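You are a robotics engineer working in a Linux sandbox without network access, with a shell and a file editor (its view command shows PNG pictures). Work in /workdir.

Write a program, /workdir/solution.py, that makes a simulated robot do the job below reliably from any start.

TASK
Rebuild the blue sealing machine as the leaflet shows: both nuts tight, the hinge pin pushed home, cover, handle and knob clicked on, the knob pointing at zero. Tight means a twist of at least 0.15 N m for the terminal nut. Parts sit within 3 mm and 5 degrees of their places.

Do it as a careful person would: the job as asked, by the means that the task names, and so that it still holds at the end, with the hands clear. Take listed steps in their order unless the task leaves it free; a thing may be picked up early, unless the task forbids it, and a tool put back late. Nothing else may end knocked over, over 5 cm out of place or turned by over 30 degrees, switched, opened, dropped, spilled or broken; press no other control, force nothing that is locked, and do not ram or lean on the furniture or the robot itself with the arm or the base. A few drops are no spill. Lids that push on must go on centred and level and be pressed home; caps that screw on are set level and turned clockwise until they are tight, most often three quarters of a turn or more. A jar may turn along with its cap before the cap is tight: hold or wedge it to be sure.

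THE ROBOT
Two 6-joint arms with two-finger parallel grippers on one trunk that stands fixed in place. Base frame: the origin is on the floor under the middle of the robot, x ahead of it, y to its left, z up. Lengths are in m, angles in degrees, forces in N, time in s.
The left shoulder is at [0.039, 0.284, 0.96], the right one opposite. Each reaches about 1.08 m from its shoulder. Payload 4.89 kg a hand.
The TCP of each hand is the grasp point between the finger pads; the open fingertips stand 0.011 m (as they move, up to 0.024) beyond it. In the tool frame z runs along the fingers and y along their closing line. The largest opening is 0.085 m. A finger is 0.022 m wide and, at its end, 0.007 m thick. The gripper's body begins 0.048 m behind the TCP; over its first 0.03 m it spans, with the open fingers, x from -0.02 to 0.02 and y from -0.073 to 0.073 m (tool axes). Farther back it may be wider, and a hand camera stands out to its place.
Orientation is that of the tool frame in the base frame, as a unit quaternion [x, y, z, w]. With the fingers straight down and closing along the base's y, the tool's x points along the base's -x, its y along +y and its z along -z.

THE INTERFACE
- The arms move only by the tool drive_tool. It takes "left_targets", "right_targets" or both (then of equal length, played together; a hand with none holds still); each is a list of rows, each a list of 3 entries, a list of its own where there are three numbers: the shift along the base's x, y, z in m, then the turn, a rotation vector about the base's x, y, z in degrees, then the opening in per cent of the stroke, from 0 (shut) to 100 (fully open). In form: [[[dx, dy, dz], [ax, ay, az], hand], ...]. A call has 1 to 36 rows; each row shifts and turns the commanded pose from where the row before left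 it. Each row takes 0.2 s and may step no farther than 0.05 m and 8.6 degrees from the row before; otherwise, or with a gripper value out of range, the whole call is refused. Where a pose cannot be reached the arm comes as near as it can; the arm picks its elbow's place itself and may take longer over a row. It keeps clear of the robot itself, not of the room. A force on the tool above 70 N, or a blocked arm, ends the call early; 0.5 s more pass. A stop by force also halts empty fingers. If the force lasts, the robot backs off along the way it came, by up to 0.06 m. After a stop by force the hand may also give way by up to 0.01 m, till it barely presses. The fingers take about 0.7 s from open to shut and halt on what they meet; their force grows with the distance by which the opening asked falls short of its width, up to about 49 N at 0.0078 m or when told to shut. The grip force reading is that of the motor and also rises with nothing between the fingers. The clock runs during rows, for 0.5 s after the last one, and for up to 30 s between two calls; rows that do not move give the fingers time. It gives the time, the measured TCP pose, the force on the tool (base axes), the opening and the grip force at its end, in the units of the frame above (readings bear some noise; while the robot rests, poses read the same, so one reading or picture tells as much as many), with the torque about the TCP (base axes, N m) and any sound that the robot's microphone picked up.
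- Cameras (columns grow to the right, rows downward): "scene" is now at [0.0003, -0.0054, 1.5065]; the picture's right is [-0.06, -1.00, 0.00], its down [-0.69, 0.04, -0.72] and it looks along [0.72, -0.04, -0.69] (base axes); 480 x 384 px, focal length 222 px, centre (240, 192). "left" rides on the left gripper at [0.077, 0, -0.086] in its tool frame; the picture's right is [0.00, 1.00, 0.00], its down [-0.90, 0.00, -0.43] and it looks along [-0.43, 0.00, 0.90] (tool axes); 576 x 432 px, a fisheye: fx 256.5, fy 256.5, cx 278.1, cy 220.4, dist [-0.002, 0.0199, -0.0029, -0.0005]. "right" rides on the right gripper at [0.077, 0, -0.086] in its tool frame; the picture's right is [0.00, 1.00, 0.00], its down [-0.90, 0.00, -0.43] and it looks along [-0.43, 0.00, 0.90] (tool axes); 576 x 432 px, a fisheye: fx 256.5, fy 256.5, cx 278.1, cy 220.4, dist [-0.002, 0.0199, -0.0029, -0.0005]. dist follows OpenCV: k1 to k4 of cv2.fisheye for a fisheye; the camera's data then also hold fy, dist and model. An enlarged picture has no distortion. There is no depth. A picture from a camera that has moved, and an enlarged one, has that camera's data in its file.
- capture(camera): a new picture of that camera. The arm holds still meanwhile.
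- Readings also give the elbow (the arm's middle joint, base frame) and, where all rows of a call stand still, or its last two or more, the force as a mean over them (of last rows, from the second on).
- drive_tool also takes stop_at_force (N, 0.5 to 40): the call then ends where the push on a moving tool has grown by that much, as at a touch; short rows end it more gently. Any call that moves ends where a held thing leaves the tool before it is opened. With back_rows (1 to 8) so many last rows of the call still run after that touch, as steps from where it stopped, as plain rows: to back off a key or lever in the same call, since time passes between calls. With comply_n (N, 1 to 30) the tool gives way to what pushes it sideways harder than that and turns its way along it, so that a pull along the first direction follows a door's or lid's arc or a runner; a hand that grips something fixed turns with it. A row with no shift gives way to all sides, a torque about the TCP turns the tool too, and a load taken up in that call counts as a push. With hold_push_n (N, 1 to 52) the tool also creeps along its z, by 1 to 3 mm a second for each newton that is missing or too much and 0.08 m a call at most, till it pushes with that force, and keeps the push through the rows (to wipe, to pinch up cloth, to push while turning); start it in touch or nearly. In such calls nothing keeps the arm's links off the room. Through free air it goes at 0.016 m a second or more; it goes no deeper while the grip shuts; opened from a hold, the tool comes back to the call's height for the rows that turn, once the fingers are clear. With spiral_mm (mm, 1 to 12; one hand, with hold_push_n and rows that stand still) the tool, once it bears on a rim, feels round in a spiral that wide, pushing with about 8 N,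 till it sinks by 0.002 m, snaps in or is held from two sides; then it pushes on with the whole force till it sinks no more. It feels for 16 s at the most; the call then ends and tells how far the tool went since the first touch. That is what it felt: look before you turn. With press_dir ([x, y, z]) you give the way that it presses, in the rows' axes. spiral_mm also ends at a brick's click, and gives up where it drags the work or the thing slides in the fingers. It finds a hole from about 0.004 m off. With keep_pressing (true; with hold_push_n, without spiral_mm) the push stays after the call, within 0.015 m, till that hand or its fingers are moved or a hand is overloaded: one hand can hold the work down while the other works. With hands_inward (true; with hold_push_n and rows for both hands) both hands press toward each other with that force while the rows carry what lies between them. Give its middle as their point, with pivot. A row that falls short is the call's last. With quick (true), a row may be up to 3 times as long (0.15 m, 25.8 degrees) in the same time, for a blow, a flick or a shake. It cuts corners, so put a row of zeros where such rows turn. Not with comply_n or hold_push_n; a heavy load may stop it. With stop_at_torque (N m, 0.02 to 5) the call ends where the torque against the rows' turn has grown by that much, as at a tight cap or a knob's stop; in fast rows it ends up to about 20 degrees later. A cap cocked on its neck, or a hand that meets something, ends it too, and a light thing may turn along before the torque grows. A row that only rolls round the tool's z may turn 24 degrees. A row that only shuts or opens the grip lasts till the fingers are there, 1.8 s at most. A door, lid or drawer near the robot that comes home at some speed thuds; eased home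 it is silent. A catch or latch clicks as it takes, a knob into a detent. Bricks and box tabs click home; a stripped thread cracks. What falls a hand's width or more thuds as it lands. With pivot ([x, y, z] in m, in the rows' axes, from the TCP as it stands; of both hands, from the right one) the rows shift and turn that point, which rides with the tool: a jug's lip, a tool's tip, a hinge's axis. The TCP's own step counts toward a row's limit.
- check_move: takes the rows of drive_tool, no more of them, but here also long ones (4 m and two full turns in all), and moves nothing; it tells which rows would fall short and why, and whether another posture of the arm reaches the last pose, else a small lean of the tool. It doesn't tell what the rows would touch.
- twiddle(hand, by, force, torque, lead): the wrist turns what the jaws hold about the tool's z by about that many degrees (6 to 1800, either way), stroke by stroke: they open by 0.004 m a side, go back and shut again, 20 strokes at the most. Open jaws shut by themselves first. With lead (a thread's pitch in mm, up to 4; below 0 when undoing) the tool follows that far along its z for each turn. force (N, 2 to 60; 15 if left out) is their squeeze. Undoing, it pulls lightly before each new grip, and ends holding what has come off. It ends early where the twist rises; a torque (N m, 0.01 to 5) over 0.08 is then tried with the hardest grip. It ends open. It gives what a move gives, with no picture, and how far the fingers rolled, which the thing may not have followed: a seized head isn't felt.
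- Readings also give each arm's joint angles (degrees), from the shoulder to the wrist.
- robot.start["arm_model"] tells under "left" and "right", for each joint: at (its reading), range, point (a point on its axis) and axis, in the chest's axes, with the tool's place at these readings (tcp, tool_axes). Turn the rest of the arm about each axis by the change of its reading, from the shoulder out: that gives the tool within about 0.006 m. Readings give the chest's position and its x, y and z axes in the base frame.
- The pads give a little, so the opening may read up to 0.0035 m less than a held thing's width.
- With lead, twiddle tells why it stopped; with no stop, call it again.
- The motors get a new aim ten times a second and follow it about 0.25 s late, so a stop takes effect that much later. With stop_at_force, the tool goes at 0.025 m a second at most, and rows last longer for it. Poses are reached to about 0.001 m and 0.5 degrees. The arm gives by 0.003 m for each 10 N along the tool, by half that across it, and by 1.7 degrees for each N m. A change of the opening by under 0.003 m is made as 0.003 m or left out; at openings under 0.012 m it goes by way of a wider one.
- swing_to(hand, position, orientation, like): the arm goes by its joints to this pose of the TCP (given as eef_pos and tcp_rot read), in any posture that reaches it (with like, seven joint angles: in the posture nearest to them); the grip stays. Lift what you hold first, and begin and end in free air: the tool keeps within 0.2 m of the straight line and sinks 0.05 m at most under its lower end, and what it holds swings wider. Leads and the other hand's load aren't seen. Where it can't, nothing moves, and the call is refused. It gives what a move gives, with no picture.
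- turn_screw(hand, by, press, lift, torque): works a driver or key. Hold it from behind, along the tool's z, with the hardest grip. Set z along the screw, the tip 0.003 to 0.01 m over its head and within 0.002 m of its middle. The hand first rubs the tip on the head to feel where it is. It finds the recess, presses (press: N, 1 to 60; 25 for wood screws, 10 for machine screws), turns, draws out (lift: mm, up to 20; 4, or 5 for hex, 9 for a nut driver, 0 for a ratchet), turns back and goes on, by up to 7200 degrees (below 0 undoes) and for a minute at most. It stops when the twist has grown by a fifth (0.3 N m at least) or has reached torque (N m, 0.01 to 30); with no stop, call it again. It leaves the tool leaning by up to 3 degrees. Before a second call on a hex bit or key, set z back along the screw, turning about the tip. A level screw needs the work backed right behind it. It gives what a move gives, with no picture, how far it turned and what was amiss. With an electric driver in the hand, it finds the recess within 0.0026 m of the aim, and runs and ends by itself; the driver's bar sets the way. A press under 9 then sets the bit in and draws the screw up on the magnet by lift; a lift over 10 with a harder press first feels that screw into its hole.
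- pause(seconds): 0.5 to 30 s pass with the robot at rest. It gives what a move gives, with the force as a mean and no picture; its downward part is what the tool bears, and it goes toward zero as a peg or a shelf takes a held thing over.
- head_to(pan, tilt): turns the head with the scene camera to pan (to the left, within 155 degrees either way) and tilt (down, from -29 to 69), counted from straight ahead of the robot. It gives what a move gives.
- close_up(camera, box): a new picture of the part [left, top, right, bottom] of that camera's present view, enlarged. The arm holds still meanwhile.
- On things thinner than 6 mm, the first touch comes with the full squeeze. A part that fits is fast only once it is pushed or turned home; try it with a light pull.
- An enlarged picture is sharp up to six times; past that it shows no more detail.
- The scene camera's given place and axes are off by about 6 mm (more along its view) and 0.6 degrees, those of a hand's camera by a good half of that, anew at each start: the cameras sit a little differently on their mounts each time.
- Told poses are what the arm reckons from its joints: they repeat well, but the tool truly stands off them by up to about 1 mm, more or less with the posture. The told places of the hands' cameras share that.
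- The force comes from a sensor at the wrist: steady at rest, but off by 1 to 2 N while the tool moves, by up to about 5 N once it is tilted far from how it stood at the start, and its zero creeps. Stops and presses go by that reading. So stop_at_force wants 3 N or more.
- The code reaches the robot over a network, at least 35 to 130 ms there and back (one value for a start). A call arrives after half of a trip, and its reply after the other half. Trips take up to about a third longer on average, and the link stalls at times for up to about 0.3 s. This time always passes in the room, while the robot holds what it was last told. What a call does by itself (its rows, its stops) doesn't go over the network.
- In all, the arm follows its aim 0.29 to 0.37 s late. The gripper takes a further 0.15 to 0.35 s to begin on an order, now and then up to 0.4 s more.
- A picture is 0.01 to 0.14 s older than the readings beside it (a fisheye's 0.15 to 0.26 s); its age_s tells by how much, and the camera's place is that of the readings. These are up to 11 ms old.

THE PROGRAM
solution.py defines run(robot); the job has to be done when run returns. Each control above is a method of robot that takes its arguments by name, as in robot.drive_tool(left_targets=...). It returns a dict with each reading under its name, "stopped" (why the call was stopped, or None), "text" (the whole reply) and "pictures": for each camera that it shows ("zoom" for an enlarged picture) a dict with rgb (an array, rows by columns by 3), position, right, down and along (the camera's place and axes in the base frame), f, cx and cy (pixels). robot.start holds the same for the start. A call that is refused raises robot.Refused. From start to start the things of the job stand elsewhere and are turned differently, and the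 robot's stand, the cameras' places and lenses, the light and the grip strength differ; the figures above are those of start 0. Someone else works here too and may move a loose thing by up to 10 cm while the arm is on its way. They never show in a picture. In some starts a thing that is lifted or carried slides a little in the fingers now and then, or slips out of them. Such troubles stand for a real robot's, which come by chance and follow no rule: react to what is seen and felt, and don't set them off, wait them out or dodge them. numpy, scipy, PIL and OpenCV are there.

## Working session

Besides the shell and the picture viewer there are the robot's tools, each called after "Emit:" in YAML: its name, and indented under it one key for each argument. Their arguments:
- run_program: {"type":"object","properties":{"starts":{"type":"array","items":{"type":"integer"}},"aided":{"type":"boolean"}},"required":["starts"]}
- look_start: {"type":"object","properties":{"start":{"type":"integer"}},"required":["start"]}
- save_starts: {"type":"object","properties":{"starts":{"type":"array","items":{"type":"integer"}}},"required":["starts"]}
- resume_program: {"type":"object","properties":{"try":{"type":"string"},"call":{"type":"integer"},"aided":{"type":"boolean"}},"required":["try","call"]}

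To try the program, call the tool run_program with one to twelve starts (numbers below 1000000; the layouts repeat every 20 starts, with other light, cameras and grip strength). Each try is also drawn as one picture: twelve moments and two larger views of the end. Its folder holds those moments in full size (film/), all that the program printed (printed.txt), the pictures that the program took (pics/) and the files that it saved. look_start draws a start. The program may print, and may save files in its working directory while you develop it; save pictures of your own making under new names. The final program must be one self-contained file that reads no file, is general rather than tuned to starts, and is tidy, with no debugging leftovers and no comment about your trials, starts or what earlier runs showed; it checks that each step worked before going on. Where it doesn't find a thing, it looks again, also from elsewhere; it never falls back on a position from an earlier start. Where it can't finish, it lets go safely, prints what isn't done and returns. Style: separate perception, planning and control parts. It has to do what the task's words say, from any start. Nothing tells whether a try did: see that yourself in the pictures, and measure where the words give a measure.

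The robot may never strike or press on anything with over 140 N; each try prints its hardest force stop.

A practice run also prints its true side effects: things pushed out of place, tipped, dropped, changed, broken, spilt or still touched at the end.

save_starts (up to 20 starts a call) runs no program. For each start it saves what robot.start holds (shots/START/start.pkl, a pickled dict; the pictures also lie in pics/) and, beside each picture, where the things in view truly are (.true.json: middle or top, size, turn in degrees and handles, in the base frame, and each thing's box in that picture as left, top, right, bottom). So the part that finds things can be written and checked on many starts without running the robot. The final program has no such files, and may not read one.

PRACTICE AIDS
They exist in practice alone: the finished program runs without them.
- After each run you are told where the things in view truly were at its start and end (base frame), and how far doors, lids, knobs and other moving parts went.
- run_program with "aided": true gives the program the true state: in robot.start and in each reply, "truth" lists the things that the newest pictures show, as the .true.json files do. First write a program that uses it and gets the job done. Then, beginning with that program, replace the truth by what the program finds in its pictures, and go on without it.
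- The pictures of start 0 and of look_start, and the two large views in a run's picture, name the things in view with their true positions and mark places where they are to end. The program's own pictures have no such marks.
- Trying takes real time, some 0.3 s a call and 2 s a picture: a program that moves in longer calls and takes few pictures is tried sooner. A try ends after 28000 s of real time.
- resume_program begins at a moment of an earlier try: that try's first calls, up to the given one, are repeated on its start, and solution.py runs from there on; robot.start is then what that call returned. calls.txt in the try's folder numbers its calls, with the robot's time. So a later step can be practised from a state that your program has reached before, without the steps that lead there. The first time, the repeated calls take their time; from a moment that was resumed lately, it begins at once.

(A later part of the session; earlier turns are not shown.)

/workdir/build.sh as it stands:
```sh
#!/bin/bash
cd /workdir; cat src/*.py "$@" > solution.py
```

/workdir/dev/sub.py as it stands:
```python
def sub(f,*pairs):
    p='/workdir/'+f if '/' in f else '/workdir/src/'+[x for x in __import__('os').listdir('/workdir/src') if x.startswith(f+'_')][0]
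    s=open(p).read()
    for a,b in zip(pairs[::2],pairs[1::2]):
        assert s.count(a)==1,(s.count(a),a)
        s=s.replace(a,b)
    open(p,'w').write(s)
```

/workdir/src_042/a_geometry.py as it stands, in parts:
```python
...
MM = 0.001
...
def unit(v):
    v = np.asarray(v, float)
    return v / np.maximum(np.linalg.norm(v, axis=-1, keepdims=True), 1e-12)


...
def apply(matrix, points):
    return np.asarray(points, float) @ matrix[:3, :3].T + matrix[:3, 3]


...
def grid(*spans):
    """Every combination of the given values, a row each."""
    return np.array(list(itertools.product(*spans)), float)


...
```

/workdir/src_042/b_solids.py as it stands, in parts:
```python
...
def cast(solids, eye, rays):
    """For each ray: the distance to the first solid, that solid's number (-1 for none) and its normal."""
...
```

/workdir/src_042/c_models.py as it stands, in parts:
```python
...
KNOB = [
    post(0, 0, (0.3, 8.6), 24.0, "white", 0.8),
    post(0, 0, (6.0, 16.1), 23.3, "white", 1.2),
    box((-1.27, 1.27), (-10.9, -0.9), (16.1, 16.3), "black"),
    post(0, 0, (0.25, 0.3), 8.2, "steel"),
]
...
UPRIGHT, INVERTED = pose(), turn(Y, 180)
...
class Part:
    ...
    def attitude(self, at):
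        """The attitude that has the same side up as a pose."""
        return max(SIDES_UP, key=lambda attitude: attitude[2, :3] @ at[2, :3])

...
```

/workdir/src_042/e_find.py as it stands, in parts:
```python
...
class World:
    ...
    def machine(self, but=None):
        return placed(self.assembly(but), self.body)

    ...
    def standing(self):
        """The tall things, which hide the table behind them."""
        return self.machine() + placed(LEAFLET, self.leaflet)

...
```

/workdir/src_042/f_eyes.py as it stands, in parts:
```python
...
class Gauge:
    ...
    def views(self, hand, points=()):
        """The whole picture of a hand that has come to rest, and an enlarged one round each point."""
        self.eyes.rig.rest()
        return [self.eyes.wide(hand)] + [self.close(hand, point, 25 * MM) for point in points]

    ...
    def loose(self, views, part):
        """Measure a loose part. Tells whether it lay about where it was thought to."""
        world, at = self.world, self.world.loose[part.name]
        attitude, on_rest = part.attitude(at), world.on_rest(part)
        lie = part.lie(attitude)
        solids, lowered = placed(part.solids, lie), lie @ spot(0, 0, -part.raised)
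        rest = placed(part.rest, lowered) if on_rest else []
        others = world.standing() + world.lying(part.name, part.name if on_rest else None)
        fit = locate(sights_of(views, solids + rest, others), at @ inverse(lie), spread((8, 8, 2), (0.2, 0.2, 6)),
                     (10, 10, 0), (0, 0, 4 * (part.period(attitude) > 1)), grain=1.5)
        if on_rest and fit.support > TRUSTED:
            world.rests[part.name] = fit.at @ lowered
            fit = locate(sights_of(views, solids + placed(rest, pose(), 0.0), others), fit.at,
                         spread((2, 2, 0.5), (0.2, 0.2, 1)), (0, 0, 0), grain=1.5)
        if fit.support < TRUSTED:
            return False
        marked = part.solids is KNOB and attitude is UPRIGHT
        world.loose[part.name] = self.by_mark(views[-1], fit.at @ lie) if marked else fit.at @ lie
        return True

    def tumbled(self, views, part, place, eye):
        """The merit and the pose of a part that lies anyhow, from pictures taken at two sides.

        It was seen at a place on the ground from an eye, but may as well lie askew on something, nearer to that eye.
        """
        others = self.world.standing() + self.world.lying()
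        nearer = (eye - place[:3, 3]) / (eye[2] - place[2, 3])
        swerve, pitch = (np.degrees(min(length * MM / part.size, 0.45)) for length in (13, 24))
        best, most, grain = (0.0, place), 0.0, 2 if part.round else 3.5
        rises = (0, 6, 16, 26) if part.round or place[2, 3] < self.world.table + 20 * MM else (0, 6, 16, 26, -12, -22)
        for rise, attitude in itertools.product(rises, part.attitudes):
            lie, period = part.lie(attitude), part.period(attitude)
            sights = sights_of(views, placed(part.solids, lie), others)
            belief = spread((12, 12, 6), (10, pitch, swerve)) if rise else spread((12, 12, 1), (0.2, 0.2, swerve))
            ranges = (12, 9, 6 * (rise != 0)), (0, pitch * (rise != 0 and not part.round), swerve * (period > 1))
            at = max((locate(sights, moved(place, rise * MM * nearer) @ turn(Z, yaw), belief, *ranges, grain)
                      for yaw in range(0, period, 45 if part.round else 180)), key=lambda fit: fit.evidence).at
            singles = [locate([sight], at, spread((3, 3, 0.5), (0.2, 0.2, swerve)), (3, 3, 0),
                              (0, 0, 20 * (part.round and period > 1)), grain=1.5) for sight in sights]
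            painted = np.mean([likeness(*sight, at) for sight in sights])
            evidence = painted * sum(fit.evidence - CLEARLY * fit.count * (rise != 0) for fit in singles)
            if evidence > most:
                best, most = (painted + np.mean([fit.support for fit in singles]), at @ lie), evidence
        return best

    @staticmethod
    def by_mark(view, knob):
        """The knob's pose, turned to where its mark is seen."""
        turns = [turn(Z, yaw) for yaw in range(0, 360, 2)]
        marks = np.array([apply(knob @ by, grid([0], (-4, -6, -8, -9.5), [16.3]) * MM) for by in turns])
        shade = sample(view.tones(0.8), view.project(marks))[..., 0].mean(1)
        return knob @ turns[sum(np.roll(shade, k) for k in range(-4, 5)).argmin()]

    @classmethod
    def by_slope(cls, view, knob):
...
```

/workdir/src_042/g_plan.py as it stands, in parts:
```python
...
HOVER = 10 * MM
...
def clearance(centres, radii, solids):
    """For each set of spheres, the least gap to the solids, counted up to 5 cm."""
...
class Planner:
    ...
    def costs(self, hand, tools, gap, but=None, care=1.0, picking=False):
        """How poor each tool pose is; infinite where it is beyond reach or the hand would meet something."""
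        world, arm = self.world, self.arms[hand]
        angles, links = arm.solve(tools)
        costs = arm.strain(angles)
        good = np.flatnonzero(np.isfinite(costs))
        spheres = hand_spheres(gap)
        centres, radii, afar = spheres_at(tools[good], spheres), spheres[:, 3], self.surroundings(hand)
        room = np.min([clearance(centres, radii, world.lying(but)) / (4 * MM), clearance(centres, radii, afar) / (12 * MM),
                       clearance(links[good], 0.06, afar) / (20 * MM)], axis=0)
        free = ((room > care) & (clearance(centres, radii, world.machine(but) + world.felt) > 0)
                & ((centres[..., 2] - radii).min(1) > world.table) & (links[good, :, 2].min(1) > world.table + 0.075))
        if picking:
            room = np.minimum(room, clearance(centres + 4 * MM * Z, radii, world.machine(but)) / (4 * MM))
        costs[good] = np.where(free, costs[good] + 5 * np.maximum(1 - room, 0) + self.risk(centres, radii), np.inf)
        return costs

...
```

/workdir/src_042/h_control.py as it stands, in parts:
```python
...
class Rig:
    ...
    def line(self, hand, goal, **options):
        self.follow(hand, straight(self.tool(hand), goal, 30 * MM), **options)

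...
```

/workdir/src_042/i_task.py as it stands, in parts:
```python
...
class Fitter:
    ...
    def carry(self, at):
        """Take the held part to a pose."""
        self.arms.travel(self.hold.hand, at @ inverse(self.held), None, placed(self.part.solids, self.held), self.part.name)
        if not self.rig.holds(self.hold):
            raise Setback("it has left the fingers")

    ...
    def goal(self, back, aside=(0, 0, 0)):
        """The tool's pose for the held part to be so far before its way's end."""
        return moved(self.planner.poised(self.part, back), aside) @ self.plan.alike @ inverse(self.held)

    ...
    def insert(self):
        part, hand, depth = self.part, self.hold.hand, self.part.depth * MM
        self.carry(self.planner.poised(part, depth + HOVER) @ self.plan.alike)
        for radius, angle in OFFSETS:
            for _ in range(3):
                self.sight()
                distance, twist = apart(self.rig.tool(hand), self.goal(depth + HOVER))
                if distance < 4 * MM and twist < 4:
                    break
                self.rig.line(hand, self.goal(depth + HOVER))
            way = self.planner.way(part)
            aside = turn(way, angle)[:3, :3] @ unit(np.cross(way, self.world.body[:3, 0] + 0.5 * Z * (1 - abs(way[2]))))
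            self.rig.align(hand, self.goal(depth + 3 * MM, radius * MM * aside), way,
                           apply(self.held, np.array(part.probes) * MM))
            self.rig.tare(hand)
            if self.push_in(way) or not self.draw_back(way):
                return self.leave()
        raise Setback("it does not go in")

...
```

```bash
cd /workdir; sed -n 260,500p src/g_plan.py
```

```text
    def fittings(self, part, source, stigma, care, tilts, spare):
        """Moves of an upright part to its seat or, if those are poor, to a stage; each with its cost."""
        options, ratings = [], {}
        for hand in HANDS:
            holds = self.holds(part.grips, hand, tilts, spare)
            own = np.array([hold.cost + stigma(hold) for hold in holds])
            (taking, first), (fitting, last) = self.on_table(part, holds, source, care), self.at_seat(part, holds, care)
            ratings[hand] = holds, own + taking, first, own + fitting
            best = np.argmin(own + taking + fitting)
            options.append(((own + taking + fitting)[best], Transfer(holds[best], part.alike[first[best]], part.alike[last[best]])))
        in_reach = any(np.isfinite(rating[1]).any() for rating in ratings.values())
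        if in_reach and min(cost for cost, _ in options) > (99 if part.rest else 9):
            options += self.stagings(part, ratings, care)
        return options

    def stagings(self, part, ratings, care):
        """Moves of a part to stages, each with the cost of both legs."""
        for stage in self.stages(part, UPRIGHT, part.period(UPRIGHT)):
            there = {hand: self.on_table(part, ratings[hand][0], stage, care, picking=False) for hand in HANDS}
            onward = min((there[hand][0] + ratings[hand][3]).min() for hand in HANDS)
            for hand, (holds, taking, first, _) in ratings.items():
                best = np.argmin(taking + there[hand][0])
                plan = Transfer(holds[best], part.alike[first[best]], part.alike[there[hand][1][best]], stage)
                yield 4 + taking[best] + there[hand][0][best] + onward, plan

    @staticmethod
    def turnings(part, before, spare):
        """Yield the attitudes nearer to upright that a quarter turn of the hand can give a part, each with its holds."""
        for after in (UPRIGHT, *ON_END):
            if part.wrongness(after) == part.wrongness(before) - 1 or (abs(before[2, 1]) > 0.5 and after is not UPRIGHT):
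                if part.extent @ np.abs(after[2, :3]) < TALLEST_STAND:
                    yield after, Hold.across(part, before[2, :3], after[2, :3], spare)

    def rightings(self, part, source, stigma, care, _, spare):
        """Moves that bring a fallen part nearer to upright, each with its cost."""
        before = part.attitude(source)
        turns = np.array([turn(Z, yaw) for yaw in ALL_ROUND] if part.period(before) == 1 else ONE_WAY)
        for after, holds in self.turnings(part, before, spare):
            stages = self.stages(part, after)
            onward = stages and self.prospects(part, after, stages)
            for hold in holds if stages else ():
                taking, leaving = self.landings(part, hold, source @ turns, care), self.landings(part, hold, stages) + onward
                yield (stigma(hold) + taking.min() + leaving.min(),
                       Transfer(hold, turns[taking.argmin()], pose(), stages[leaving.argmin()]))

    def prospects(self, part, attitude, stages):
        """How poor the next turning of a part is from each stage. The second best hold counts, to leave a choice."""
        if not part.wrongness(attitude):
            return 0.0
        costs = [self.landings(part, hold, stages, 2.0)
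                 for _, holds in self.turnings(part, attitude, SPARE_GAP) for hold in holds]
        return 12 * part.wrongness(attitude) + (np.sort(costs, axis=0)[1] if costs else np.inf)

    def relays(self, part, source, stigma, care, _, spare):
        """Moves that give a long part a quarter roll, by passing it to the other hand; each with its cost."""
        before = part.attitude(source)
        for after in (UPRIGHT, *ON_SIDE) if part.size > 0.7 * HANDS_APART and abs(before[2, 0]) < 0.5 else ():
            stages = part.wrongness(after) == part.wrongness(before) - 1 and self.stages(part, after)
            if not stages:
                continue
            up = unit(before[2, :3] + after[2, :3])
            meetings = np.array([pose(place + height * Z) @ turn(Z, yaw) @ pose(rotation=[X, np.cross(up, X), up])
                                 for place in self.free_places(part) for height in (0.13, 0.19) for yaw in ALL_ROUND])
            givers = [(hold, stigma(hold) + self.landings(part, hold, source, care) + self.joinings(hold, meetings))
                      for hold in self.handholds(part, before, spare=spare)]
            for taker in self.handholds(part, after):
                leaving, joining = self.landings(part, taker, stages), self.joinings(taker, meetings)
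                for giver, giving in givers:
                    if giver.hand != taker.hand and abs(giver.anchor[0, 3] - taker.anchor[0, 3]) > HANDS_APART:
                        relay = meetings[np.argmin(giving + joining)], taker
                        yield (np.min(giving + joining) + leaving.min(),
                               Transfer(giver, pose(), pose(), stages[leaving.argmin()], relay=relay))

    def joinings(self, hold, poses):
        """How poor it is for a hand to come to a part in the air from its own side, for each of the part's poses."""
        tools = poses @ hold.tool
        costs = np.max([self.costs(hold.hand, tools @ shift(z=-back), hold.open_gap, care=2.0) for back in (0, STAND_OFF)], axis=0)
        return np.where(tools[:, 1, 2] * np.sign(PARKED[hold.hand][1, 3]) < -0.55, costs, np.inf)

    def shiftings(self, part, source, stigma, care, tilts, spare):
        """Moves of a part to a free place, by any hold and with the same side up; each with its cost."""
        attitude = part.attitude(source)
        as_it_lies = turn(Z, -heading(source @ inverse(attitude))) @ pose(rotation=source[:3, :3])
        stages = self.stages(part, as_it_lies)
        onward = stages and np.minimum(self.prospects(part, attitude, stages), 40)
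        takings = ((self.landings(part, hold, source, care)[0], hold)
                   for hold in stages and self.handholds(part, as_it_lies, 40, tilts, spare))
        for taking, hold in itertools.islice((option for option in takings if np.isfinite(option[0])), 30):
            leaving = self.landings(part, hold, stages) + onward
            yield stigma(hold) + taking + leaving.min(), Transfer(hold, pose(), pose(), stages[leaving.argmin()], rough=True)

    def returns(self, part, source, stigma, care, _, spare):
        """Moves of the fallen strip back to its rest, each with its cost."""
        if part.solids is STRIP and part.name in self.world.rests and not self.world.on_rest(part):
            stage = self.world.rests[part.name] @ spot(0, 0, part.raised)
            for hold in (hold for hand in HANDS for hold in self.holds([BY_A_LUG], hand, spare=spare)):
                taking, *leaving = self.landings(part, hold, [source] + [stage @ alike for alike in part.alike], care)
                yield 20 + stigma(hold) + taking + min(leaving), Transfer(hold, pose(), part.alike[np.argmin(leaving)], stage)

    def stages(self, part, attitude, period=360):
        """Poses in which a part can be left on the table in an attitude."""
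        poses = np.array([pose(place) @ turn(Z, yaw) @ part.lie(attitude)
                          for place in self.free_places(part) for yaw in range(0, period, 30)])
        return list(poses[self.room(part, poses, self.others(part)) > CROWDED][:period // 8])

    @staticmethod
    def room(part, poses, solids):
        """The gap between a part and the solids, for each of its poses."""
        return clearance(spheres_at(poses, frame_points(part.solids)), 0.0, solids)

    def crowd(self, part):
        """The parts on the bare table that lie close to a loose part."""
        world = self.world
        return [PARTS[name] for name, at in world.loose.items() if name != part.name and not world.on_rest(PARTS[name])
                and self.room(part, world.loose[part.name][None], placed(PARTS[name].solids, at))[0] < CROWDED]

    def others(self, part):
        return self.world.standing() + self.world.lying(but=part.name)

    def free_places(self, part):
        """Bare places that are on the table for certain, as they lie between things that were found on it."""
        world = self.world
        points = cells_round(world.body[:3, 3], 0.45, 15 * MM).reshape(-1, 3)
        points = points[[world.inland(point) > 0 for point in points]]
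        room = clearance(points[:, None] + 8 * MM * Z, 0.0, self.others(part))
        if len(world.clutter):
            room = np.minimum(room, cKDTree(world.clutter[:, :2]).query(points[:, :2])[0])
        stretch = np.max([np.linalg.norm(points - arm.base, axis=1) for arm in self.arms.values()], axis=0)
        places = []
        for point in points[np.argsort(stretch - 8 * room)]:
            if len(places) < 10 and all(np.linalg.norm(point - place) > 50 * MM for place in places):
                places.append(point)
        return places

    def stroke(self, part):
        """The hold for turning a round part on its seat, and the widest clockwise turn that it can make; or None."""
        seat, step, options = self.world.seat(part), ALL_ROUND[1], []
        for hold in (hold for hand in HANDS for hold in self.holds([replace(part.grips[0], yaws=(0,))], hand)):
            tools = np.array([seat @ turn(Z, -yaw) @ hold.tool for yaw in ALL_ROUND])
            costs = np.maximum(self.costs(hold.hand, tools, hold.release_gap, part.name),
                               self.costs(hold.hand, moved(tools, LIFT * Z), hold.open_gap, part.name))
            rolls = self.arms[hold.hand].solve(tools)[0][:, 5]
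            for first, count in itertools.product(range(len(tools)), range(3, 9)):
                run = (first + np.arange(count + 1)) % len(tools)
                if np.abs(np.diff(rolls[run])).max() < 90:
                    options.append((hold.cost + costs[run].max() + 16 / count, first, count, hold))
        cost, first, count, hold = min(options, key=lambda option: option[0], default=(np.inf, 0, 0, None))
        return (hold.placed(turn(Z, -first * step)), count * step) if cost < np.inf else None

    def hold_on_seat(self, part, grips):
        """The best hold of given kinds on a part that is in the machine, or None."""
        options = [(self.landings(part, hold, self.world.seat(part))[0], hold)
                   for hand in HANDS for hold in self.holds(grips, hand)]
        return min([NOTHING] + options, key=lambda option: option[0])[1]

    def overlook(self, point, heights, asides=(0,)):
        """A hand, or None, and the poses side by side from which its camera looks down on a point."""
        choices = grid(heights, range(0, 360, 30), (0, -15, 15, 30))
        tools = np.array([pose(point + height * Z) @ turn(Z, yaw) @ FINGERS_DOWN @ turn(Y, lean) @ shift(x=-0.05)
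                          for height, yaw, lean in choices])
        costs = np.max([[self.costs(hand, tools @ shift(y=aside), FULL_GAP, care=2.0) for hand in HANDS]
                        for aside in asides], axis=0) + (choices[:, 2] / 20) ** 2
        hand, best = np.unravel_index(costs.argmin(), costs.shape)
        return (HANDS[hand], *(tools[best] @ shift(y=aside) for aside in asides)) if costs.min() < np.inf else (None,)

    def raised(self, hand, at, height):
        """A pose lifted to a height, and drawn toward the shoulder as far as the arm needs."""
        arm, top = self.arms[hand], moved(at, max(height - at[2, 3], 0) * Z)
        tools = np.array([moved(top, back * unit((arm.base - at[:3, 3]) * (X + Y))) for back in np.arange(0, 0.12, 0.01)])
        return tools[np.argmax(arm.solve(tools)[0][:, 2] > 14)]

    def lift_off(self, hand, start, gap, load, but):
        """Poses that take a load off the table, slanting away from the table's edges as far as there is room."""
        world, arm = self.world, self.arms[hand]
        back = world.leaflet[:3, 1]
        inward = back * np.clip((world.body - start)[:3, 3] @ back / 3, -LIFT, LIFT)
        spheres = np.concatenate([hand_spheres(gap), frame_points(load)])
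        solids = self.surroundings(hand) + world.machine(but) + world.lying(but)
        for share in () if but in world.rests else (1, 0.7, 0.4):
            tools = np.array([moved(start, rise * LIFT * Z + share * drift * inward)
                              for rise, drift in ((0, 0), (0.25, 0), (0.5, 0.5), (0.75, 0.8), (1, 1))])
            gaps = clearance(spheres_at(tools, spheres), spheres[:, 3], solids)
            if gaps[2:].min() > 8 * MM and np.isfinite(arm.strain(arm.solve(tools)[0])).all():
                return list(tools[1:])
        return straight(start, self.raised(hand, start, start[2, 3] + LIFT))

    def route(self, hand, start, goal, gap, load=(), but=None):
        """Poses from start to goal: up, across and down again, as low as there is room. load is what the tool holds."""
        world, arm, bare = self.world, self.arms[hand], hand_spheres(gap)
        spheres = np.concatenate([bare] + ([frame_points(load)] if load else []))
        solids = self.surroundings(hand) + ([] if world.body is None else world.machine(but) + world.lying(but))
        floor = 0.0 if world.body is None else world.table
        for margin, height, inward, extra in itertools.product(
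                (15 * MM, 5 * MM), np.arange(0.05, 0.4, 0.025), (0, 0.1, 0.2), (0, -360, 360)):
            first, last = (self.raised(hand, at, floor + height) for at in (start, goal))
            across = swung(first, last, inward, extra)
            if across is None:
                continue
            tools = np.array([start] + straight(start, first) + across + straight(last, goal))
            angles, links = arm.solve(tools)
            room = np.minimum(angles - arm.limits[:, 0], arm.limits[:, 1] - angles)[1:]
            if not (room.min() > 1 and angles[1:, 2].min() > 6 and np.abs(np.diff(angles[1:], axis=0)).max() < 40):
                continue
            centres = spheres_at(np.array([first] + across), spheres)
            if (min(clearance(centres, spheres[:, 3], solids).min(), clearance(links, 0.06, solids).min()) < margin
                    or (centres[..., 2] - spheres[:, 3]).min() < floor + 2 * margin):
                continue
            gaps = clearance(spheres_at(tools, bare), bare[:, 3], solids)
            if gaps.min() > min(gaps[0], gaps[-1], 5 * MM) - MM:
                return straight(start, first, 30 * MM) + [first] + across[2::3] + [last] + straight(last, goal, 30 * MM)
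        return None


def straight(start, goal, stride=12 * MM):
    """The poses along a straight move, without its start."""
    distance, angle = apart(start, goal)
    count = int(max(distance / stride, angle / 8)) + 1
    return [between(start, goal, (k + 1) / count) for k in range(count)]


def swung(start, goal, inward, extra):
    """Fine poses from start to goal, bowed toward the robot by inward, with extra degrees of turn; None if too long."""
    tilts, yaws = [], []
    for at in (start, goal):
        axis = np.cross(-Z, at[:3, 2])
        tilts.append(unit(axis) * np.arctan2(np.linalg.norm(axis), -at[2, 2]))
        yaws.append(heading(nudge(np.r_[0, 0, 0, -tilts[-1]]) @ at @ FINGERS_DOWN))
    spin, line = wrap(yaws[1] - yaws[0]) + extra, goal[:3, 3] - start[:3, 3]
    if abs(spin) > 360:
        return None
    bow = -inward * unit((start[:3, 3] + line / 2) * (X + Y))
    turning = abs(spin) + np.degrees(np.linalg.norm(tilts[1] - tilts[0]))
    count = 3 * (int(max((np.linalg.norm(line) + 4 * inward) / (40 * MM), turning / 8)) + 1)
    return [nudge(np.r_[start[:3, 3] + share * line + 4 * share * (1 - share) * bow, tilts[0] + share * (tilts[1] - tilts[0])])
            @ turn(Z, yaws[0] + share * spin) @ FINGERS_DOWN for share in np.arange(1, count + 1) / count]
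```

```bash
cd /workdir; cat src/d_fit.py | sed -n 1,110p; cd runs/042_start46; python3 ../../dev/mont.py /tmp/m.jpg 3 0.75 0 f015_loose.jpg f016_loose.jpg f017_loose.jpg f049_loose.jpg f050_loose.jpg f054_loose.jpg
```

```text
# ======================================================================
# Perception: pictures, and the fit of a shape's edges to them
# ======================================================================

class View:
    """A picture with its camera's pose, and the solids that may stand in front of what is sought."""

    def __init__(self, picture, correction=None, blinds=()):
        self.rgb = np.asarray(picture["rgb"])
        axes = np.c_[picture["right"], picture["down"], picture["along"]]
        self.told = pose(picture["position"], Rotation.from_matrix(axes).as_matrix())
        self.camera = self.told if correction is None else self.told @ correction
        self.focal = float(picture["f"])
        self.centre = np.array([picture["cx"], picture["cy"]], float)
        self.lens = picture.get("dist") if picture.get("model") == "fisheye" else None
        self.size = np.array(self.rgb.shape[1::-1])
        self.blinds = list(blinds)
        self._tones = {}

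    @property
    def eye(self):
        return self.camera[:3, 3]

    def behind(self, blinds):
        """The same picture with other solids standing in it."""
        view = copy.copy(self)
        view.blinds = list(blinds)
        return view

    def project(self, points):
        return project(self.camera, self.focal, self.centre, self.lens, points)

    def shows(self, pixels, margin=2):
        inside = ((pixels > margin) & (pixels < self.size - 1 - margin)).all(-1)
        return inside if self.lens is None else inside & (((pixels - self.centre) ** 2).sum(-1) < 1.15 * self.focal ** 2)

    def pixel_size(self, point):
        return np.linalg.norm(point - self.eye) / self.focal

    def tones(self, blur):
        """Lightness and two colour channels, scaled so that shade counts less than paint."""
        if blur not in self._tones:
            light = cv2.GaussianBlur(self.rgb.astype(np.float32), (0, 0), blur) + 25
            mix = np.array([[0.33, 0.34, 0.33], [0.8, 0.0, -0.8], [-0.5, 1.0, -0.5]], np.float32)
            self._tones[blur] = cv2.transform(light, mix)
        return self._tones[blur]


def project(camera, focal, centre, lens, points):
    local = (np.asarray(points) - camera[:3, 3]) @ camera[:3, :3]
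    if lens is None:
        return local[..., :2] / np.maximum(local[..., 2:], 1e-4) * focal + centre - 0.5
    radius = np.maximum(np.linalg.norm(local[..., :2], axis=-1, keepdims=True), 1e-9)
    angle = np.arctan2(radius, local[..., 2:])
    bent = angle * (1 + sum(k * angle ** (2 * n + 2) for n, k in enumerate(lens)))
    return local[..., :2] / radius * bent * focal + centre - 0.5


def sample(image, pixels):
    """The image's values at an array of pixel positions."""
    flat = np.asarray(pixels, np.float32).reshape(-1, 2)
    width = 4096
    grid = np.resize(flat, (-(-len(flat) // width), width, 2))
    values = cv2.remap(image, grid, None, cv2.INTER_LINEAR, borderMode=cv2.BORDER_REPLICATE)
    return values.reshape((-1,) + image.shape[2:])[:len(flat)].reshape(pixels.shape[:-1] + image.shape[2:])


@dataclass
class Matches:
    """Edge points of a shape, each paired with the edge found across it in one view."""
    view: View
    points: np.ndarray
    normals: np.ndarray
    found: np.ndarray
    weights: np.ndarray
    worth: np.ndarray
    owners: np.ndarray

    def errors(self, at):
        """How far each point lies from its found edge, in pixels."""
        return ((self.view.project(apply(at, self.points)) - self.found) * self.normals).sum(1)

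    def slopes(self, at):
        """The errors' change for a step of the shape in its own frame."""
        errors = self.errors(at)
        return np.stack([(self.errors(at @ nudge(step)) - errors) / 1e-5 for step in np.eye(6) * 1e-5], 1)


def seen_outline(view, solids, at, spacing=7):
    """A shape's outline in a view, with the pixels of its points and their normals there."""
    back = inverse(at)
    edges = outline(solids, apply(back, view.eye), spacing * view.pixel_size(at[:3, 3]), placed(view.blinds, back))
    pixels = view.project(apply(at, edges.points))
    along = unit(view.project(apply(at, edges.points + 1e-4 * edges.tangents)) - pixels)
    return edges, pixels, np.c_[-along[:, 1], along[:, 0]]


def match_edges(view, solids, at, reach):
    """Look across every visible edge point, as far as reach (m), for an edge in the picture."""
    edges, pixels, normals = seen_outline(view, solids, at)
    inside = view.shows(pixels, 4)
    pixels, normals = pixels[inside], normals[inside]
    span = float(np.clip(reach / view.pixel_size(at[:3, 3]), 2.5, 40))
    offsets = np.arange(-np.ceil(span) - 2, np.ceil(span) + 3)
    along = np.c_[normals[:, 1], -normals[:, 0]]
    line = pixels[:, None] + offsets[:, None] * normals[:, None]
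    if not len(line):
        return Matches(view, edges.points[:0], normals, pixels, np.zeros(0), np.zeros(0), edges.owners[:0])
    tones = view.tones(0.8 if span < 8 else 1.4)
    profile = sum(sample(tones, line + slide * along[:, None]) for slide in (-2, 0, 2)) / 3
```

View /tmp/m.jpg

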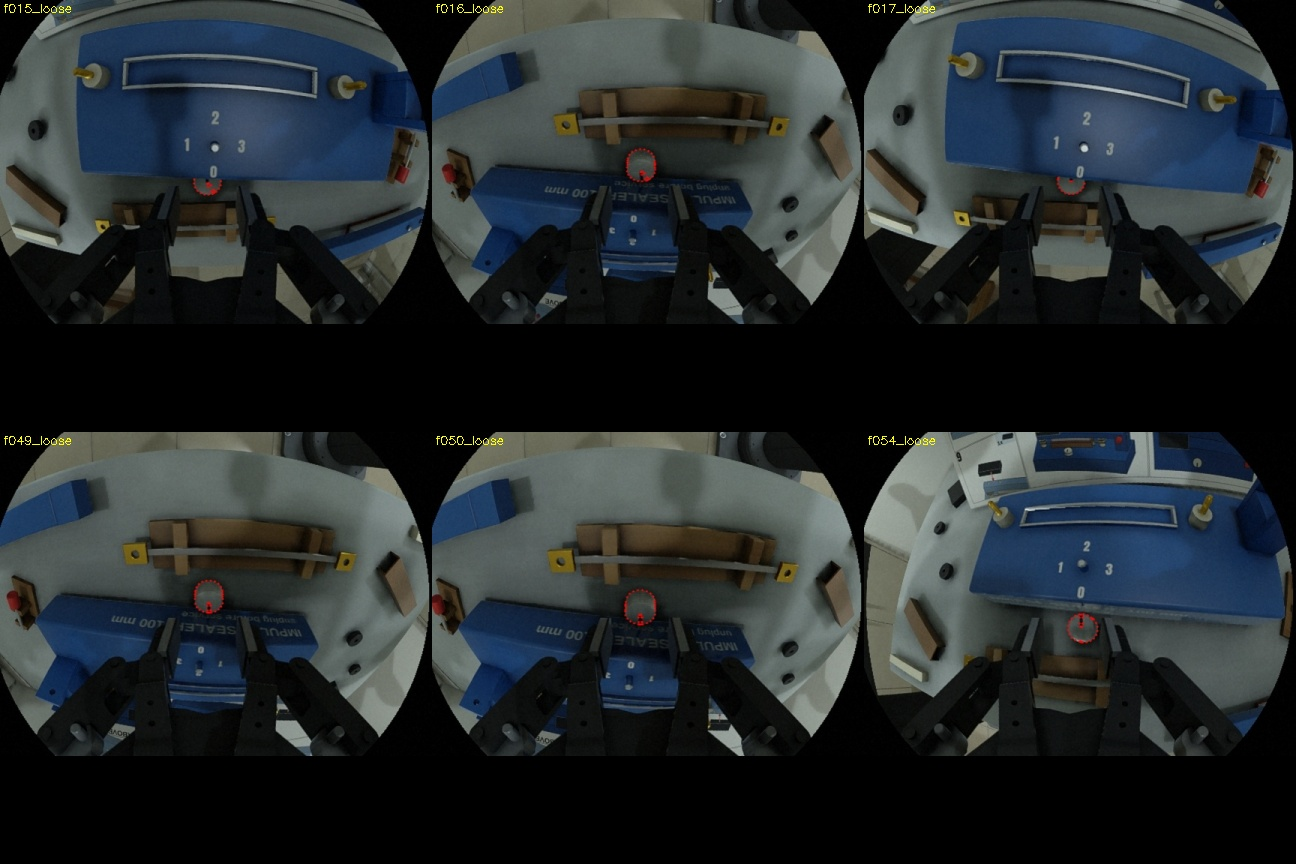

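```bash
cd /workdir; cat > /tmp/ed.py <<'E'
exec(open('/workdir/dev/sub.py').read())
sub('f','''        marked = part.solids is KNOB and attitude is UPRIGHT
        world.loose[part.name] = self.by_mark(views[-1], fit.at @ lie) if marked else fit.at @ lie
''','''        world.loose[part.name] = self.oriented(views, part, fit.at @ lie)
''',
'''                best, most = (painted + np.mean([fit.support for fit in singles]), at @ lie), evidence
        return best
''','''                best, most = (painted + np.mean([fit.support for fit in singles]), at @ lie), evidence
        return best[0], self.oriented(views, part, best[1])

    def oriented(self, views, part, at):
        """A part's pose; that of the upright knob turned to its mark, if a view shows all of its top."""
        top = apply(at, grid((-8, 8), (-8, 8), [17]) * MM)
        for view in views if part.solids is KNOB and part.attitude(at) is UPRIGHT else ():
            free = cast(view.blinds + self.world.standing(), view.eye, unit(top - view.eye))[0]
            if (free > np.linalg.norm(top - view.eye, axis=1)).all():
                return self.by_mark(view, at)
        return at
''')
sub('g','''clearance(centres + 4 * MM * Z, radii, world.machine(but)) / (4 * MM))''','''clearance(centres + 8 * MM * Z, radii, world.machine(but)) / (8 * MM))''')
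sub('i','''                self.rig.line(hand, self.goal(depth + HOVER))
''','''                if twist < 15:
                    self.rig.line(hand, self.goal(depth + HOVER))
                else:
                    self.carry(self.goal(depth + HOVER) @ self.held)
''')
E
python3 /tmp/ed.py; ./build.sh dev/log.py; export OMP_NUM_THREADS=1 OPENBLAS_NUM_THREADS=1; cat dev/t15.py | head -30; sed -n 1,290p src/c_models.py
```

```text
exec(open('/workdir/dev/common.py').read())
Ws=pickle.load(open('/workdir/dev/worlds.pkl','rb'))
def fk(S,h,q):
    m=S['arm_model'][h]; T=pose(np.array(m['tcp'])+S['chest position'],np.array(m['tool_axes']).T); q=np.insert(q,2,0)
    for k in range(6,-1,-1):
        p=np.array(m['point'][k])+S['chest position']; T=pose(p)@turn(m['axis'][k],q[k]-m['at'][k])@pose(-p)@T
    return T
if sys.argv[1]=='fk':
  S=Ws[0][1]; rng=np.random.default_rng(0)
  for h in HANDS:
    K=Kinematics(S,h); e=[]
    for k in range(200):
        T=pose(rng.uniform((.5,-.3,.74),(.95,.3,1)))@turn(Z,rng.uniform(0,360))@FINGERS_DOWN@turn(Y,rng.uniform(-45,45))
        q=K.solve(T[None])[0][0]
        if np.isfinite(q).all(): e.append(apart(fk(S,h,q),T))
    print(h,len(e),np.max(e,0))
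  sys.exit()
for s in map(int,sys.argv[1:]):
    d,S=Ws[s]; W=World(**copy.deepcopy(d)); P=Planner(S,W); t0=time.time(); out='%d:'%s; at=dict(PARKED)
    def go(h,goal,gap,load=(),but=None):
        global out
        o=other(h)
        if at[o] is not PARKED[o]:
            if P.route(o,at[o],PARKED[o],.04) is None: out+=' NOPARK'
            at[o]=PARKED[o]
        r=P.route(h,at[h],goal,gap,load,but)
        if r is None: out+=' NOROUTE'
        at[h]=goal
    desc=lambda H,T:'%s%d'%(H.hand[0].upper(),round(np.degrees(np.arcsin(H.tool[:3,2]@H.anchor[:3,0]))))+('T%.0f'%apart(H.tool,H.pick)[1] if apart(H.tool,H.pick)[1]>1 else '')+'N'*(H.spare<.01)
    o=P.overlook(apply(W.body,[0,0,DECK*MM]),(.14,.18)); out+=' look '+(o[0] if o else 'NONE'); go(*o,FULL_GAP)
# ======================================================================
# Models of the machine, its parts, their rests and the gripper (in mm)
# The body's x runs toward the hinge, its y from the dial to the back.
# ======================================================================

DECK, LINE, MIDDLE = 49.15, 16.1, -27.0
STUDS = (-110.0, 56.0)
SHAFT = (-30.0, -30.9)
HINGE = (109.9, 92.5)
CHEEK = 19.6
PEGS = (-104.6, -68.6)
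SIDES = (-1, 1)


def span(centre, near, far, side=1):
    return centre + side * near, centre + side * far


def spot(x, y, z):
    return shift(x * MM, y * MM, z * MM)


BODY = [
    box((-134.4, 134.4), (-54.5, 54.5), (3.5, DECK), "blue", 3.0, 0.3),
    *(box(span(MIDDLE, -63.5, 63.5), span(LINE, 8.46, 10.55, s), (DECK, DECK + 4), "steel") for s in SIDES),
    *(box(span(MIDDLE, 61.4, 63.5, s), span(LINE, -8.46, 8.46), (DECK, DECK + 4), "steel") for s in SIDES),
    *(post(x, LINE, (DECK, DECK + 12.1), 16.0, "white") for x in STUDS),
    *(post(x, LINE, (DECK, DECK + 29.3), 4.9, "brass", 1.2) for x in STUDS),
    post(*SHAFT, (DECK - 2, DECK + 8.8), 5.8, "steel"),
    *(box((97.0, 128.8), span(LINE, 13.56, CHEEK, s), (DECK - 2, 103.0), "blue", 0.5) for s in SIDES),
    box((97.0, 127.8), span(LINE, -13.56, 13.56), (DECK - 2, 82.6), "blue", 0.5),
    box((124.0, 127.8), span(LINE, -13.56, 13.56), (80.0, 92.4), "blue", 0.5, 0.0),
    *(rod(HINGE[0], span(LINE, CHEEK - 0.05, CHEEK + 0.05, s), HINGE[1], 6.8, "hole") for s in SIDES),
]

KNOB = [
    post(0, 0, (0.3, 8.6), 24.0, "white", 0.8),
    post(0, 0, (6.0, 16.1), 23.3, "white", 1.2),
    box((-1.27, 1.27), (-10.9, -0.9), (16.1, 16.3), "black"),
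    post(0, 0, (0.25, 0.3), 8.2, "steel"),
]

BAR = [box((-59.9, 59.9), (-7, 7), (0, 11.9), "cream", 0.5)]

STRIP = [
    box((-74, 74), (-2.5, 2.5), (0.3, 1.1), "steel"),
    *(box(span(0, 74, 92, s), (-7.9, 7.9), (0.2, 3.85), "brass", 0.3) for s in SIDES),
    *(post(83 * s, 0, (3.85, 3.9), 6.5, "hole") for s in SIDES),
]

NUT = [
    post(0, 0, (4.1, 12.3), 23.3, "black", 0.5),
    post(0, 0, (0.05, 4.1), 12.0, "black", 0.3),
    post(0, 0, (0, 0.05), 7.4, "hole", 0, 0.5),
    post(0, 0, (12.3, 12.35), 6.2, "hole", 0, 0.5),
]

COVER = [
    box((-57.9, 57.9), (-13.4, 13.4), (14.3, 15.9), "tan", 0.3),
    *(box((-57.9, 57.9), span(0, 11.2, 13.4, s), (0, 14.3), "tan", 0.3) for s in SIDES),
]

ARM = [
    box((-121.5, 100.7), (-12.83, 12.83), (18.4, 35.9), "blue", 1.5),
    box((100.7, 120.0), (-12.95, 12.95), (18.4, 35.9), "blue", 0.3),
    box((99.6, 100.7), (-11, 11), (35.9, 35.95), "black"),
    box((-81.4, 35.4), (-10.9, 10.9), (6.5, 18.4), "steel", 0.3),
    box((-81.4, 35.4), (-10.8, 10.8), (0.2, 6.5), "red", 0.3),
    *(post(x, 0, (33, 41.0), 6.9, "steel", 0, 0.4) for x in PEGS),
    *(rod(110, span(0, 12.9, 13.0, s), 27.35, 6.7, "hole") for s in SIDES),
]

PIN = [
    rod(0, (-32.0, -13.7), 0, 16.0, "red", 1.5),
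    rod(0, (-16.0, 27.5), 0, 6.0, "steel"),
    rod(0, (27.5, 32.0), 0, 2.5, "steel", 1.0, 0.0),
]

HANDLE = [
    box((-33.7, 33.7), (-17.6, 17.6), (5.8, 15.0), "black", 2.5),
    box((-33.9, 33.9), (-17.95, 17.95), (0.05, 5.8), "black", 0.5),
    *(post(18 * s, 0, (0, 0.05), 7.4, "hole") for s in SIDES),
]

STRIP_REST = [
    box((-75, 75), (-20, 20), (0, 4.2), "tan", 0.3),
    *(box(span(0, 45, 55, s), (-20, 20), (4.2, 15.6), "tan", 0.3) for s in SIDES),
]

PIN_REST = [
    box((-20, 20), (-37.5, 37.5), (0, 5.3), "tan", 0.3),
    *(box(span(0, 3, 12, s), span(y, -4, 4), (5.3, 26.6), "tan", 0.3) for s in SIDES for y in (-6, 22)),
]

# The leaflet stands like a tent. Its frame lies under the middle of its front edge, with y to the back.
LEAFLET = [
    box((-210, 210), (0, 3), (0, 306), "white").placed(turn(X, -30)),
    box((-210, 210), (-3, 0), (0, 268), "white", 0, 0.0).placed(spot(0, 190, 0) @ turn(X, 8)),
]
WALL = [box((-2000, 2000), (205, 600), (-500, 2000), "white")]

FULL_GAP = 0.0853
WIDEST_GRIP = 70
FINGERS_DOWN = turn(Y, 180)


def fingertip(gap):
    """How far the fingertips stand beyond the TCP; their links swing on an arc."""
    return np.sqrt(0.0575 ** 2 - (0.037 - (FULL_GAP - gap) / 2) ** 2) - 0.0327


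def finger_pads(gap):
    """The two pads with their round corners, in the tool's frame."""
    inner, tip, solids = gap / 2 / MM, fingertip(gap) / MM, []
    for s in SIDES:
        for near, far, paint in ((0, 1.5, "black"), (1.5, 6.6, "grey")):
            y = sorted(span(0, inner + near, inner + far, s))
            solids += [box((-11, 11), y, (tip - 37.2, tip - 5.3), paint),
                       box((-5.7, 5.7), y, (tip - 6.3, tip), paint),
                       *(rod(5.7 * t, y, tip - 5.3, 10.6, paint) for t in SIDES)]
    return solids


def fingertip_spots(gap):
    """Small blocks at the middles of the fingertips, in the tool's frame."""
    return [box((-2, 2), span(0, gap / 2 / MM, gap / 2 / MM + 6, s), span(fingertip(gap) / MM, -4, 0), "black") for s in SIDES]


def finger_links(gap):
    """Rough bounds of what carries the pads, in the tool's frame."""
    inner, tip = gap / 2 / MM, fingertip(gap) / MM
    solids = [box((-24, 28), (-75, 75), (-130, -66), "black"), box((-24, 28), (-36, 36), (-70, -57), "black")]
    for s in SIDES:
        solids += [box((-8.5, 8.5), span(0, inner + 6.6, inner + 15, s), (tip - 45, tip - 9), "black"),
                   box((-13, 13), span(0, inner + 2.2, inner + 34, s), (tip - 60, tip - 39), "black"),
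                   box((-20, 20), span(0, min(inner, 4 + inner / 2) + 2, inner + 42, s), (-80, tip - 57), "black")]
    return solids


def gripper_blinds(gap):
    """What the gripper hides from a camera, with a little to spare."""
    inner, tip = gap / 2 / MM, fingertip(gap) / MM
    pads = [box((-11.6, 11.6), span(0, inner + 0.2, inner + 7.6, s), (tip - 38, tip + 0.3), "black") for s in SIDES]
    return pads + finger_links(gap)


def hand_spheres(gap):
    """Spheres (x, y, z, radius) round the hand and its camera, in the tool's frame."""
    inner, tip = gap / 2 / MM, fingertip(gap) / MM
    spheres = [(0, 0, -66, 22), (0, 0, -110, 50), (0, 0, -150, 52), (0, 0, -195, 58),
               (82, 0, -92, 30), (52, 0, -110, 28), (-44, 0, -102, 28)]
    for s in SIDES:
        spheres += [(x, s * (inner + 3.3), tip - 3.3, 3.3) for x in (-6.7, 0, 6.7)]
        spheres += [(x, s * (inner + 3.3), tip - z, 3.3) for x in (-7.7, 0, 7.7) for z in (8, 14, 21, 28, 35)]
        spheres += [(x, s * (inner + 9), tip - z, 6) for x in (-3, 3) for z in (17, 27, 37)]
        spheres += [(0, s * (inner + 16), tip - 50, 14), (0, s * 27, -66, 22), (0, s * (41 + 0.28 * inner), -68, 22)]
    return np.array(spheres) * MM


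UPRIGHT, INVERTED = pose(), turn(Y, 180)
ON_END, ON_SIDE = ([turn(axis, 90 * s) for s in SIDES] for axis in (Y, X))
SIDES_UP = (UPRIGHT, INVERTED, *ON_END, *ON_SIDE)


@dataclass
class Grip:
    """One way to take a part: its width there, the lowest height of the fingertips, and where the pads may lie (mm)."""
    width: float
    floor: float
    yaws: tuple = (0,)
    spots: tuple = ((0, 0),)
    lean: float = 40
    cost: float = 0.0


@dataclass
class Part:
    """A part and how it goes into the machine. Lengths are in mm.

    Its seat is given on the body, or on the part that carries it. alike lists the turns that
    leave it the same, attitudes those in which it may come to lie, and probes are its mating
    features. It goes in along way for depth, to its seat changed by poise, and may stop short
    of that by slack.
    """
    name: str
    solids: list
    seat: np.ndarray
    alike: list
    grips: list
    probes: tuple
    depth: float
    slack: float = 2.8
    clicks: bool = False
    round: bool = False
    way: tuple = (0, 0, -1)
    poise: np.ndarray = field(default_factory=pose)
    rest: list = field(default_factory=list)
    raised: float = 0.0
    carrier: str = None
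    attitudes: tuple = (UPRIGHT,)

    @property
    def extent(self):
        return np.ptp(corners_of(self.solids), axis=0)

    @property
    def size(self):
        return self.extent.max() / 2

    def lie(self, attitude):
        """The part's pose over a place on the ground, as it rests there in an attitude."""
        corners = corners_of(placed(self.solids, attitude))
        return moved(attitude, -np.r_[corners.mean(0)[:2], corners[:, 2].min()])

    def period(self, attitude):
        """The turn on the ground after which the part looks about the same again."""
        if self.round:
            return 1 if abs(attitude[2, 2]) > 0.5 else 360
        return 180 if self.alike is EITHER_END and abs(attitude[2, 2]) > 0.5 else 360

    def attitude(self, at):
        """The attitude that has the same side up as a pose."""
        return max(SIDES_UP, key=lambda attitude: attitude[2, :3] @ at[2, :3])

    def wrongness(self, at):
        """How many quarter turns it takes to get the part upright from a pose."""
        return round(1 - self.attitude(at)[2, 2])

    def handholds(self, attitude, lean):
        """Yield grips on the part as it lies over a place on the ground, wherever the pads get a firm hold of it."""
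        solids = placed(self.solids, self.lie(attitude))
        points = lattice(solids, 1.5 * MM)
        points = points[np.min([solid.distance(points) for solid in solids], axis=0) < 0.7 * MM] / MM
        floor = max(0.2 * points[:, 2].max(), 1.5)
        for yaw in range(0, 180, 15):
            x, y, _ = apply(turn(Z, -yaw), points[points[:, 2] > floor + 1]).T
            for along in np.linspace(x.min() + 6.5, x.max() - 6.5, 3 + 2 * int(np.ptp(x) / 35)):
                pinched, spanned = (y[np.abs(x - along) < reach] for reach in (6, 12))
                if len(pinched) and 3 < np.ptp(spanned) < min(np.ptp(pinched) + 1, WIDEST_GRIP):
                    width, place = np.ptp(spanned), apply(turn(Z, yaw), (along, (spanned.min() + spanned.max()) / 2, 0))
                    yield Grip(width, floor, (yaw, yaw + 180), (place[:2],), lean, place @ place / 900 + width / 10)


def along_x(*places):
    return tuple((x, 0) for x in places)


ALL_ROUND = tuple(range(0, 360, 15))
ONE_WAY = [pose()]
EITHER_END = [pose(), turn(Z, 180)]
PITCH, FREE_TURNS = 0.8, 5.0
BY_A_LUG = Grip(15.8, 1.5, (0, 180), along_x(-83, 83), lean=30)

PARTS = {part.name: part for part in (
    Part("knob", KNOB, spot(*SHAFT, DECK), ONE_WAY, [Grip(24, 3, ALL_ROUND)], ((0, 0, 5),), 9,
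         clicks=True, round=True, attitudes=(UPRIGHT, INVERTED, ON_END[0])),
    Part("bar", BAR, spot(MIDDLE, LINE, DECK), EITHER_END, [Grip(14, 5, spots=along_x(0, -20, 20))],
         ((55, 0, 0), (-55, 0, 0)), 4, 2.0, attitudes=(UPRIGHT, ON_SIDE[0])),
    Part("strip", STRIP, spot(MIDDLE, LINE, DECK + 12), EITHER_END,
         [Grip(5, -2.5, spots=along_x(0, -14, 14, -27, 27), lean=30)], ((83, 0, 0), (-83, 0, 0)), 14.8, 3.3,
         poise=spot(0, 0, 2.7), rest=STRIP_REST, raised=15.9, attitudes=(UPRIGHT, ON_SIDE[0])),
    *(Part(name, NUT, spot(x, LINE, DECK + 16), [turn(Z, a) for a in ALL_ROUND], [Grip(23.3, 2.5)], ((0, 0, 3),),
           9.5, 3.0, round=True, poise=spot(0, 0, PITCH * FREE_TURNS), attitudes=(UPRIGHT, INVERTED, ON_END[0]))
      for name, x in zip(("first nut", "second nut"), STUDS)),
    Part("cover", COVER, spot(MIDDLE, LINE, DECK + 0.1), EITHER_END, [Grip(26.8, 4, spots=along_x(0, -15, 15))],
         ((55, 0, 0), (-55, 0, 0)), 13.5, clicks=True, attitudes=(UPRIGHT, INVERTED, ON_SIDE[0])),
    Part("arm", ARM, spot(HINGE[0] - 110, LINE, HINGE[1] - 27.35), ONE_WAY,
         [Grip(25.7, 19, (180,), along_x(15, 0, 30, -15)), Grip(25.7, 19, (0,), along_x(15, 0, 30, -15), cost=1.5)],
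         ((112, 0, 27),), 23.5, 8.0, way=(1, 0, 0), poise=spot(110, 0, 31) @ turn(Y, 5) @ spot(-110, 0, -27),
         attitudes=(UPRIGHT, INVERTED, *ON_SIDE)),
    Part("pin", PIN, spot(HINGE[0], LINE - CHEEK + 13.7, HINGE[1]), [turn(Y, a) for a in (0, -10, 10, -20, 20)],
         [Grip(16, -7.5, (90,), ((0, -26.5), (0, -30))), Grip(16, -7.5, (270,), ((0, -26.5), (0, -30)), cost=1.0)],
         ((0, 30, 0), (0, -20, 0)), 45.7, way=(0, 1, 0), rest=PIN_REST, raised=25.2,
         attitudes=(turn(Z, 90) @ turn(X, -8),)),
    Part("handle", HANDLE, spot(np.mean(PEGS), 0, 35.9), EITHER_END,
         [Grip(35.9, 3, spots=along_x(0, -10, 10)), Grip(67.8, 3, (90,), cost=2.0)], ((18, 0, 0), (-18, 0, 0)),
         5.3, clicks=True, carrier="arm", attitudes=(UPRIGHT, INVERTED, ON_SIDE[0])),
)}
```

```bash
cd /workdir; cat > /tmp/ed.py <<'E'
exec(open('/workdir/dev/sub.py').read())
sub('g','''            room = np.minimum(room, clearance(centres + 8 * MM * Z, radii, world.machine(but)) / (8 * MM))''',
'''            off_ground = np.maximum(centres[..., 2:].min(1, keepdims=True) + 8 * MM - centres[..., 2:], 0) * Z
            room = np.minimum(room, clearance(centres + off_ground, radii, world.machine(but)) / (8 * MM))''')
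E
python3 /tmp/ed.py; ./build.sh dev/log.py; export OMP_NUM_THREADS=1 OPENBLAS_NUM_THREADS=1; time python3 dev/t15.py 5 6 11 13 16 | cut -c1-300
```

```text
5: look left | R0 | R0 | R0 | L10 s120 R0 | L10 s120 L0 | L0 | R-10 | R-20 | L10 t9
6: look left | R10 | L0 | L0 | L0 s120 L0 | R0 s120 R0 | L0 | R0 | R0 | L10 t8
11: look right | R10 | stage L20 R-20 | R20 | L20 s90 L20 | R20 s120 R10 | R-30 | R10 | R0 | L20 t8
13: look right | R20 | R20 | R20 | L10 s105 L20 | R10 s120 R10 | L30 | R10 | R0 | L30 t7
16: look left | R20 | L10 | L10 | L10 s120 L10 | L20 s120 R20 | L10 | R20 | R0 | L30 t7
real	0m38.362s
user	0m37.832s
sys	0m0.406s
```

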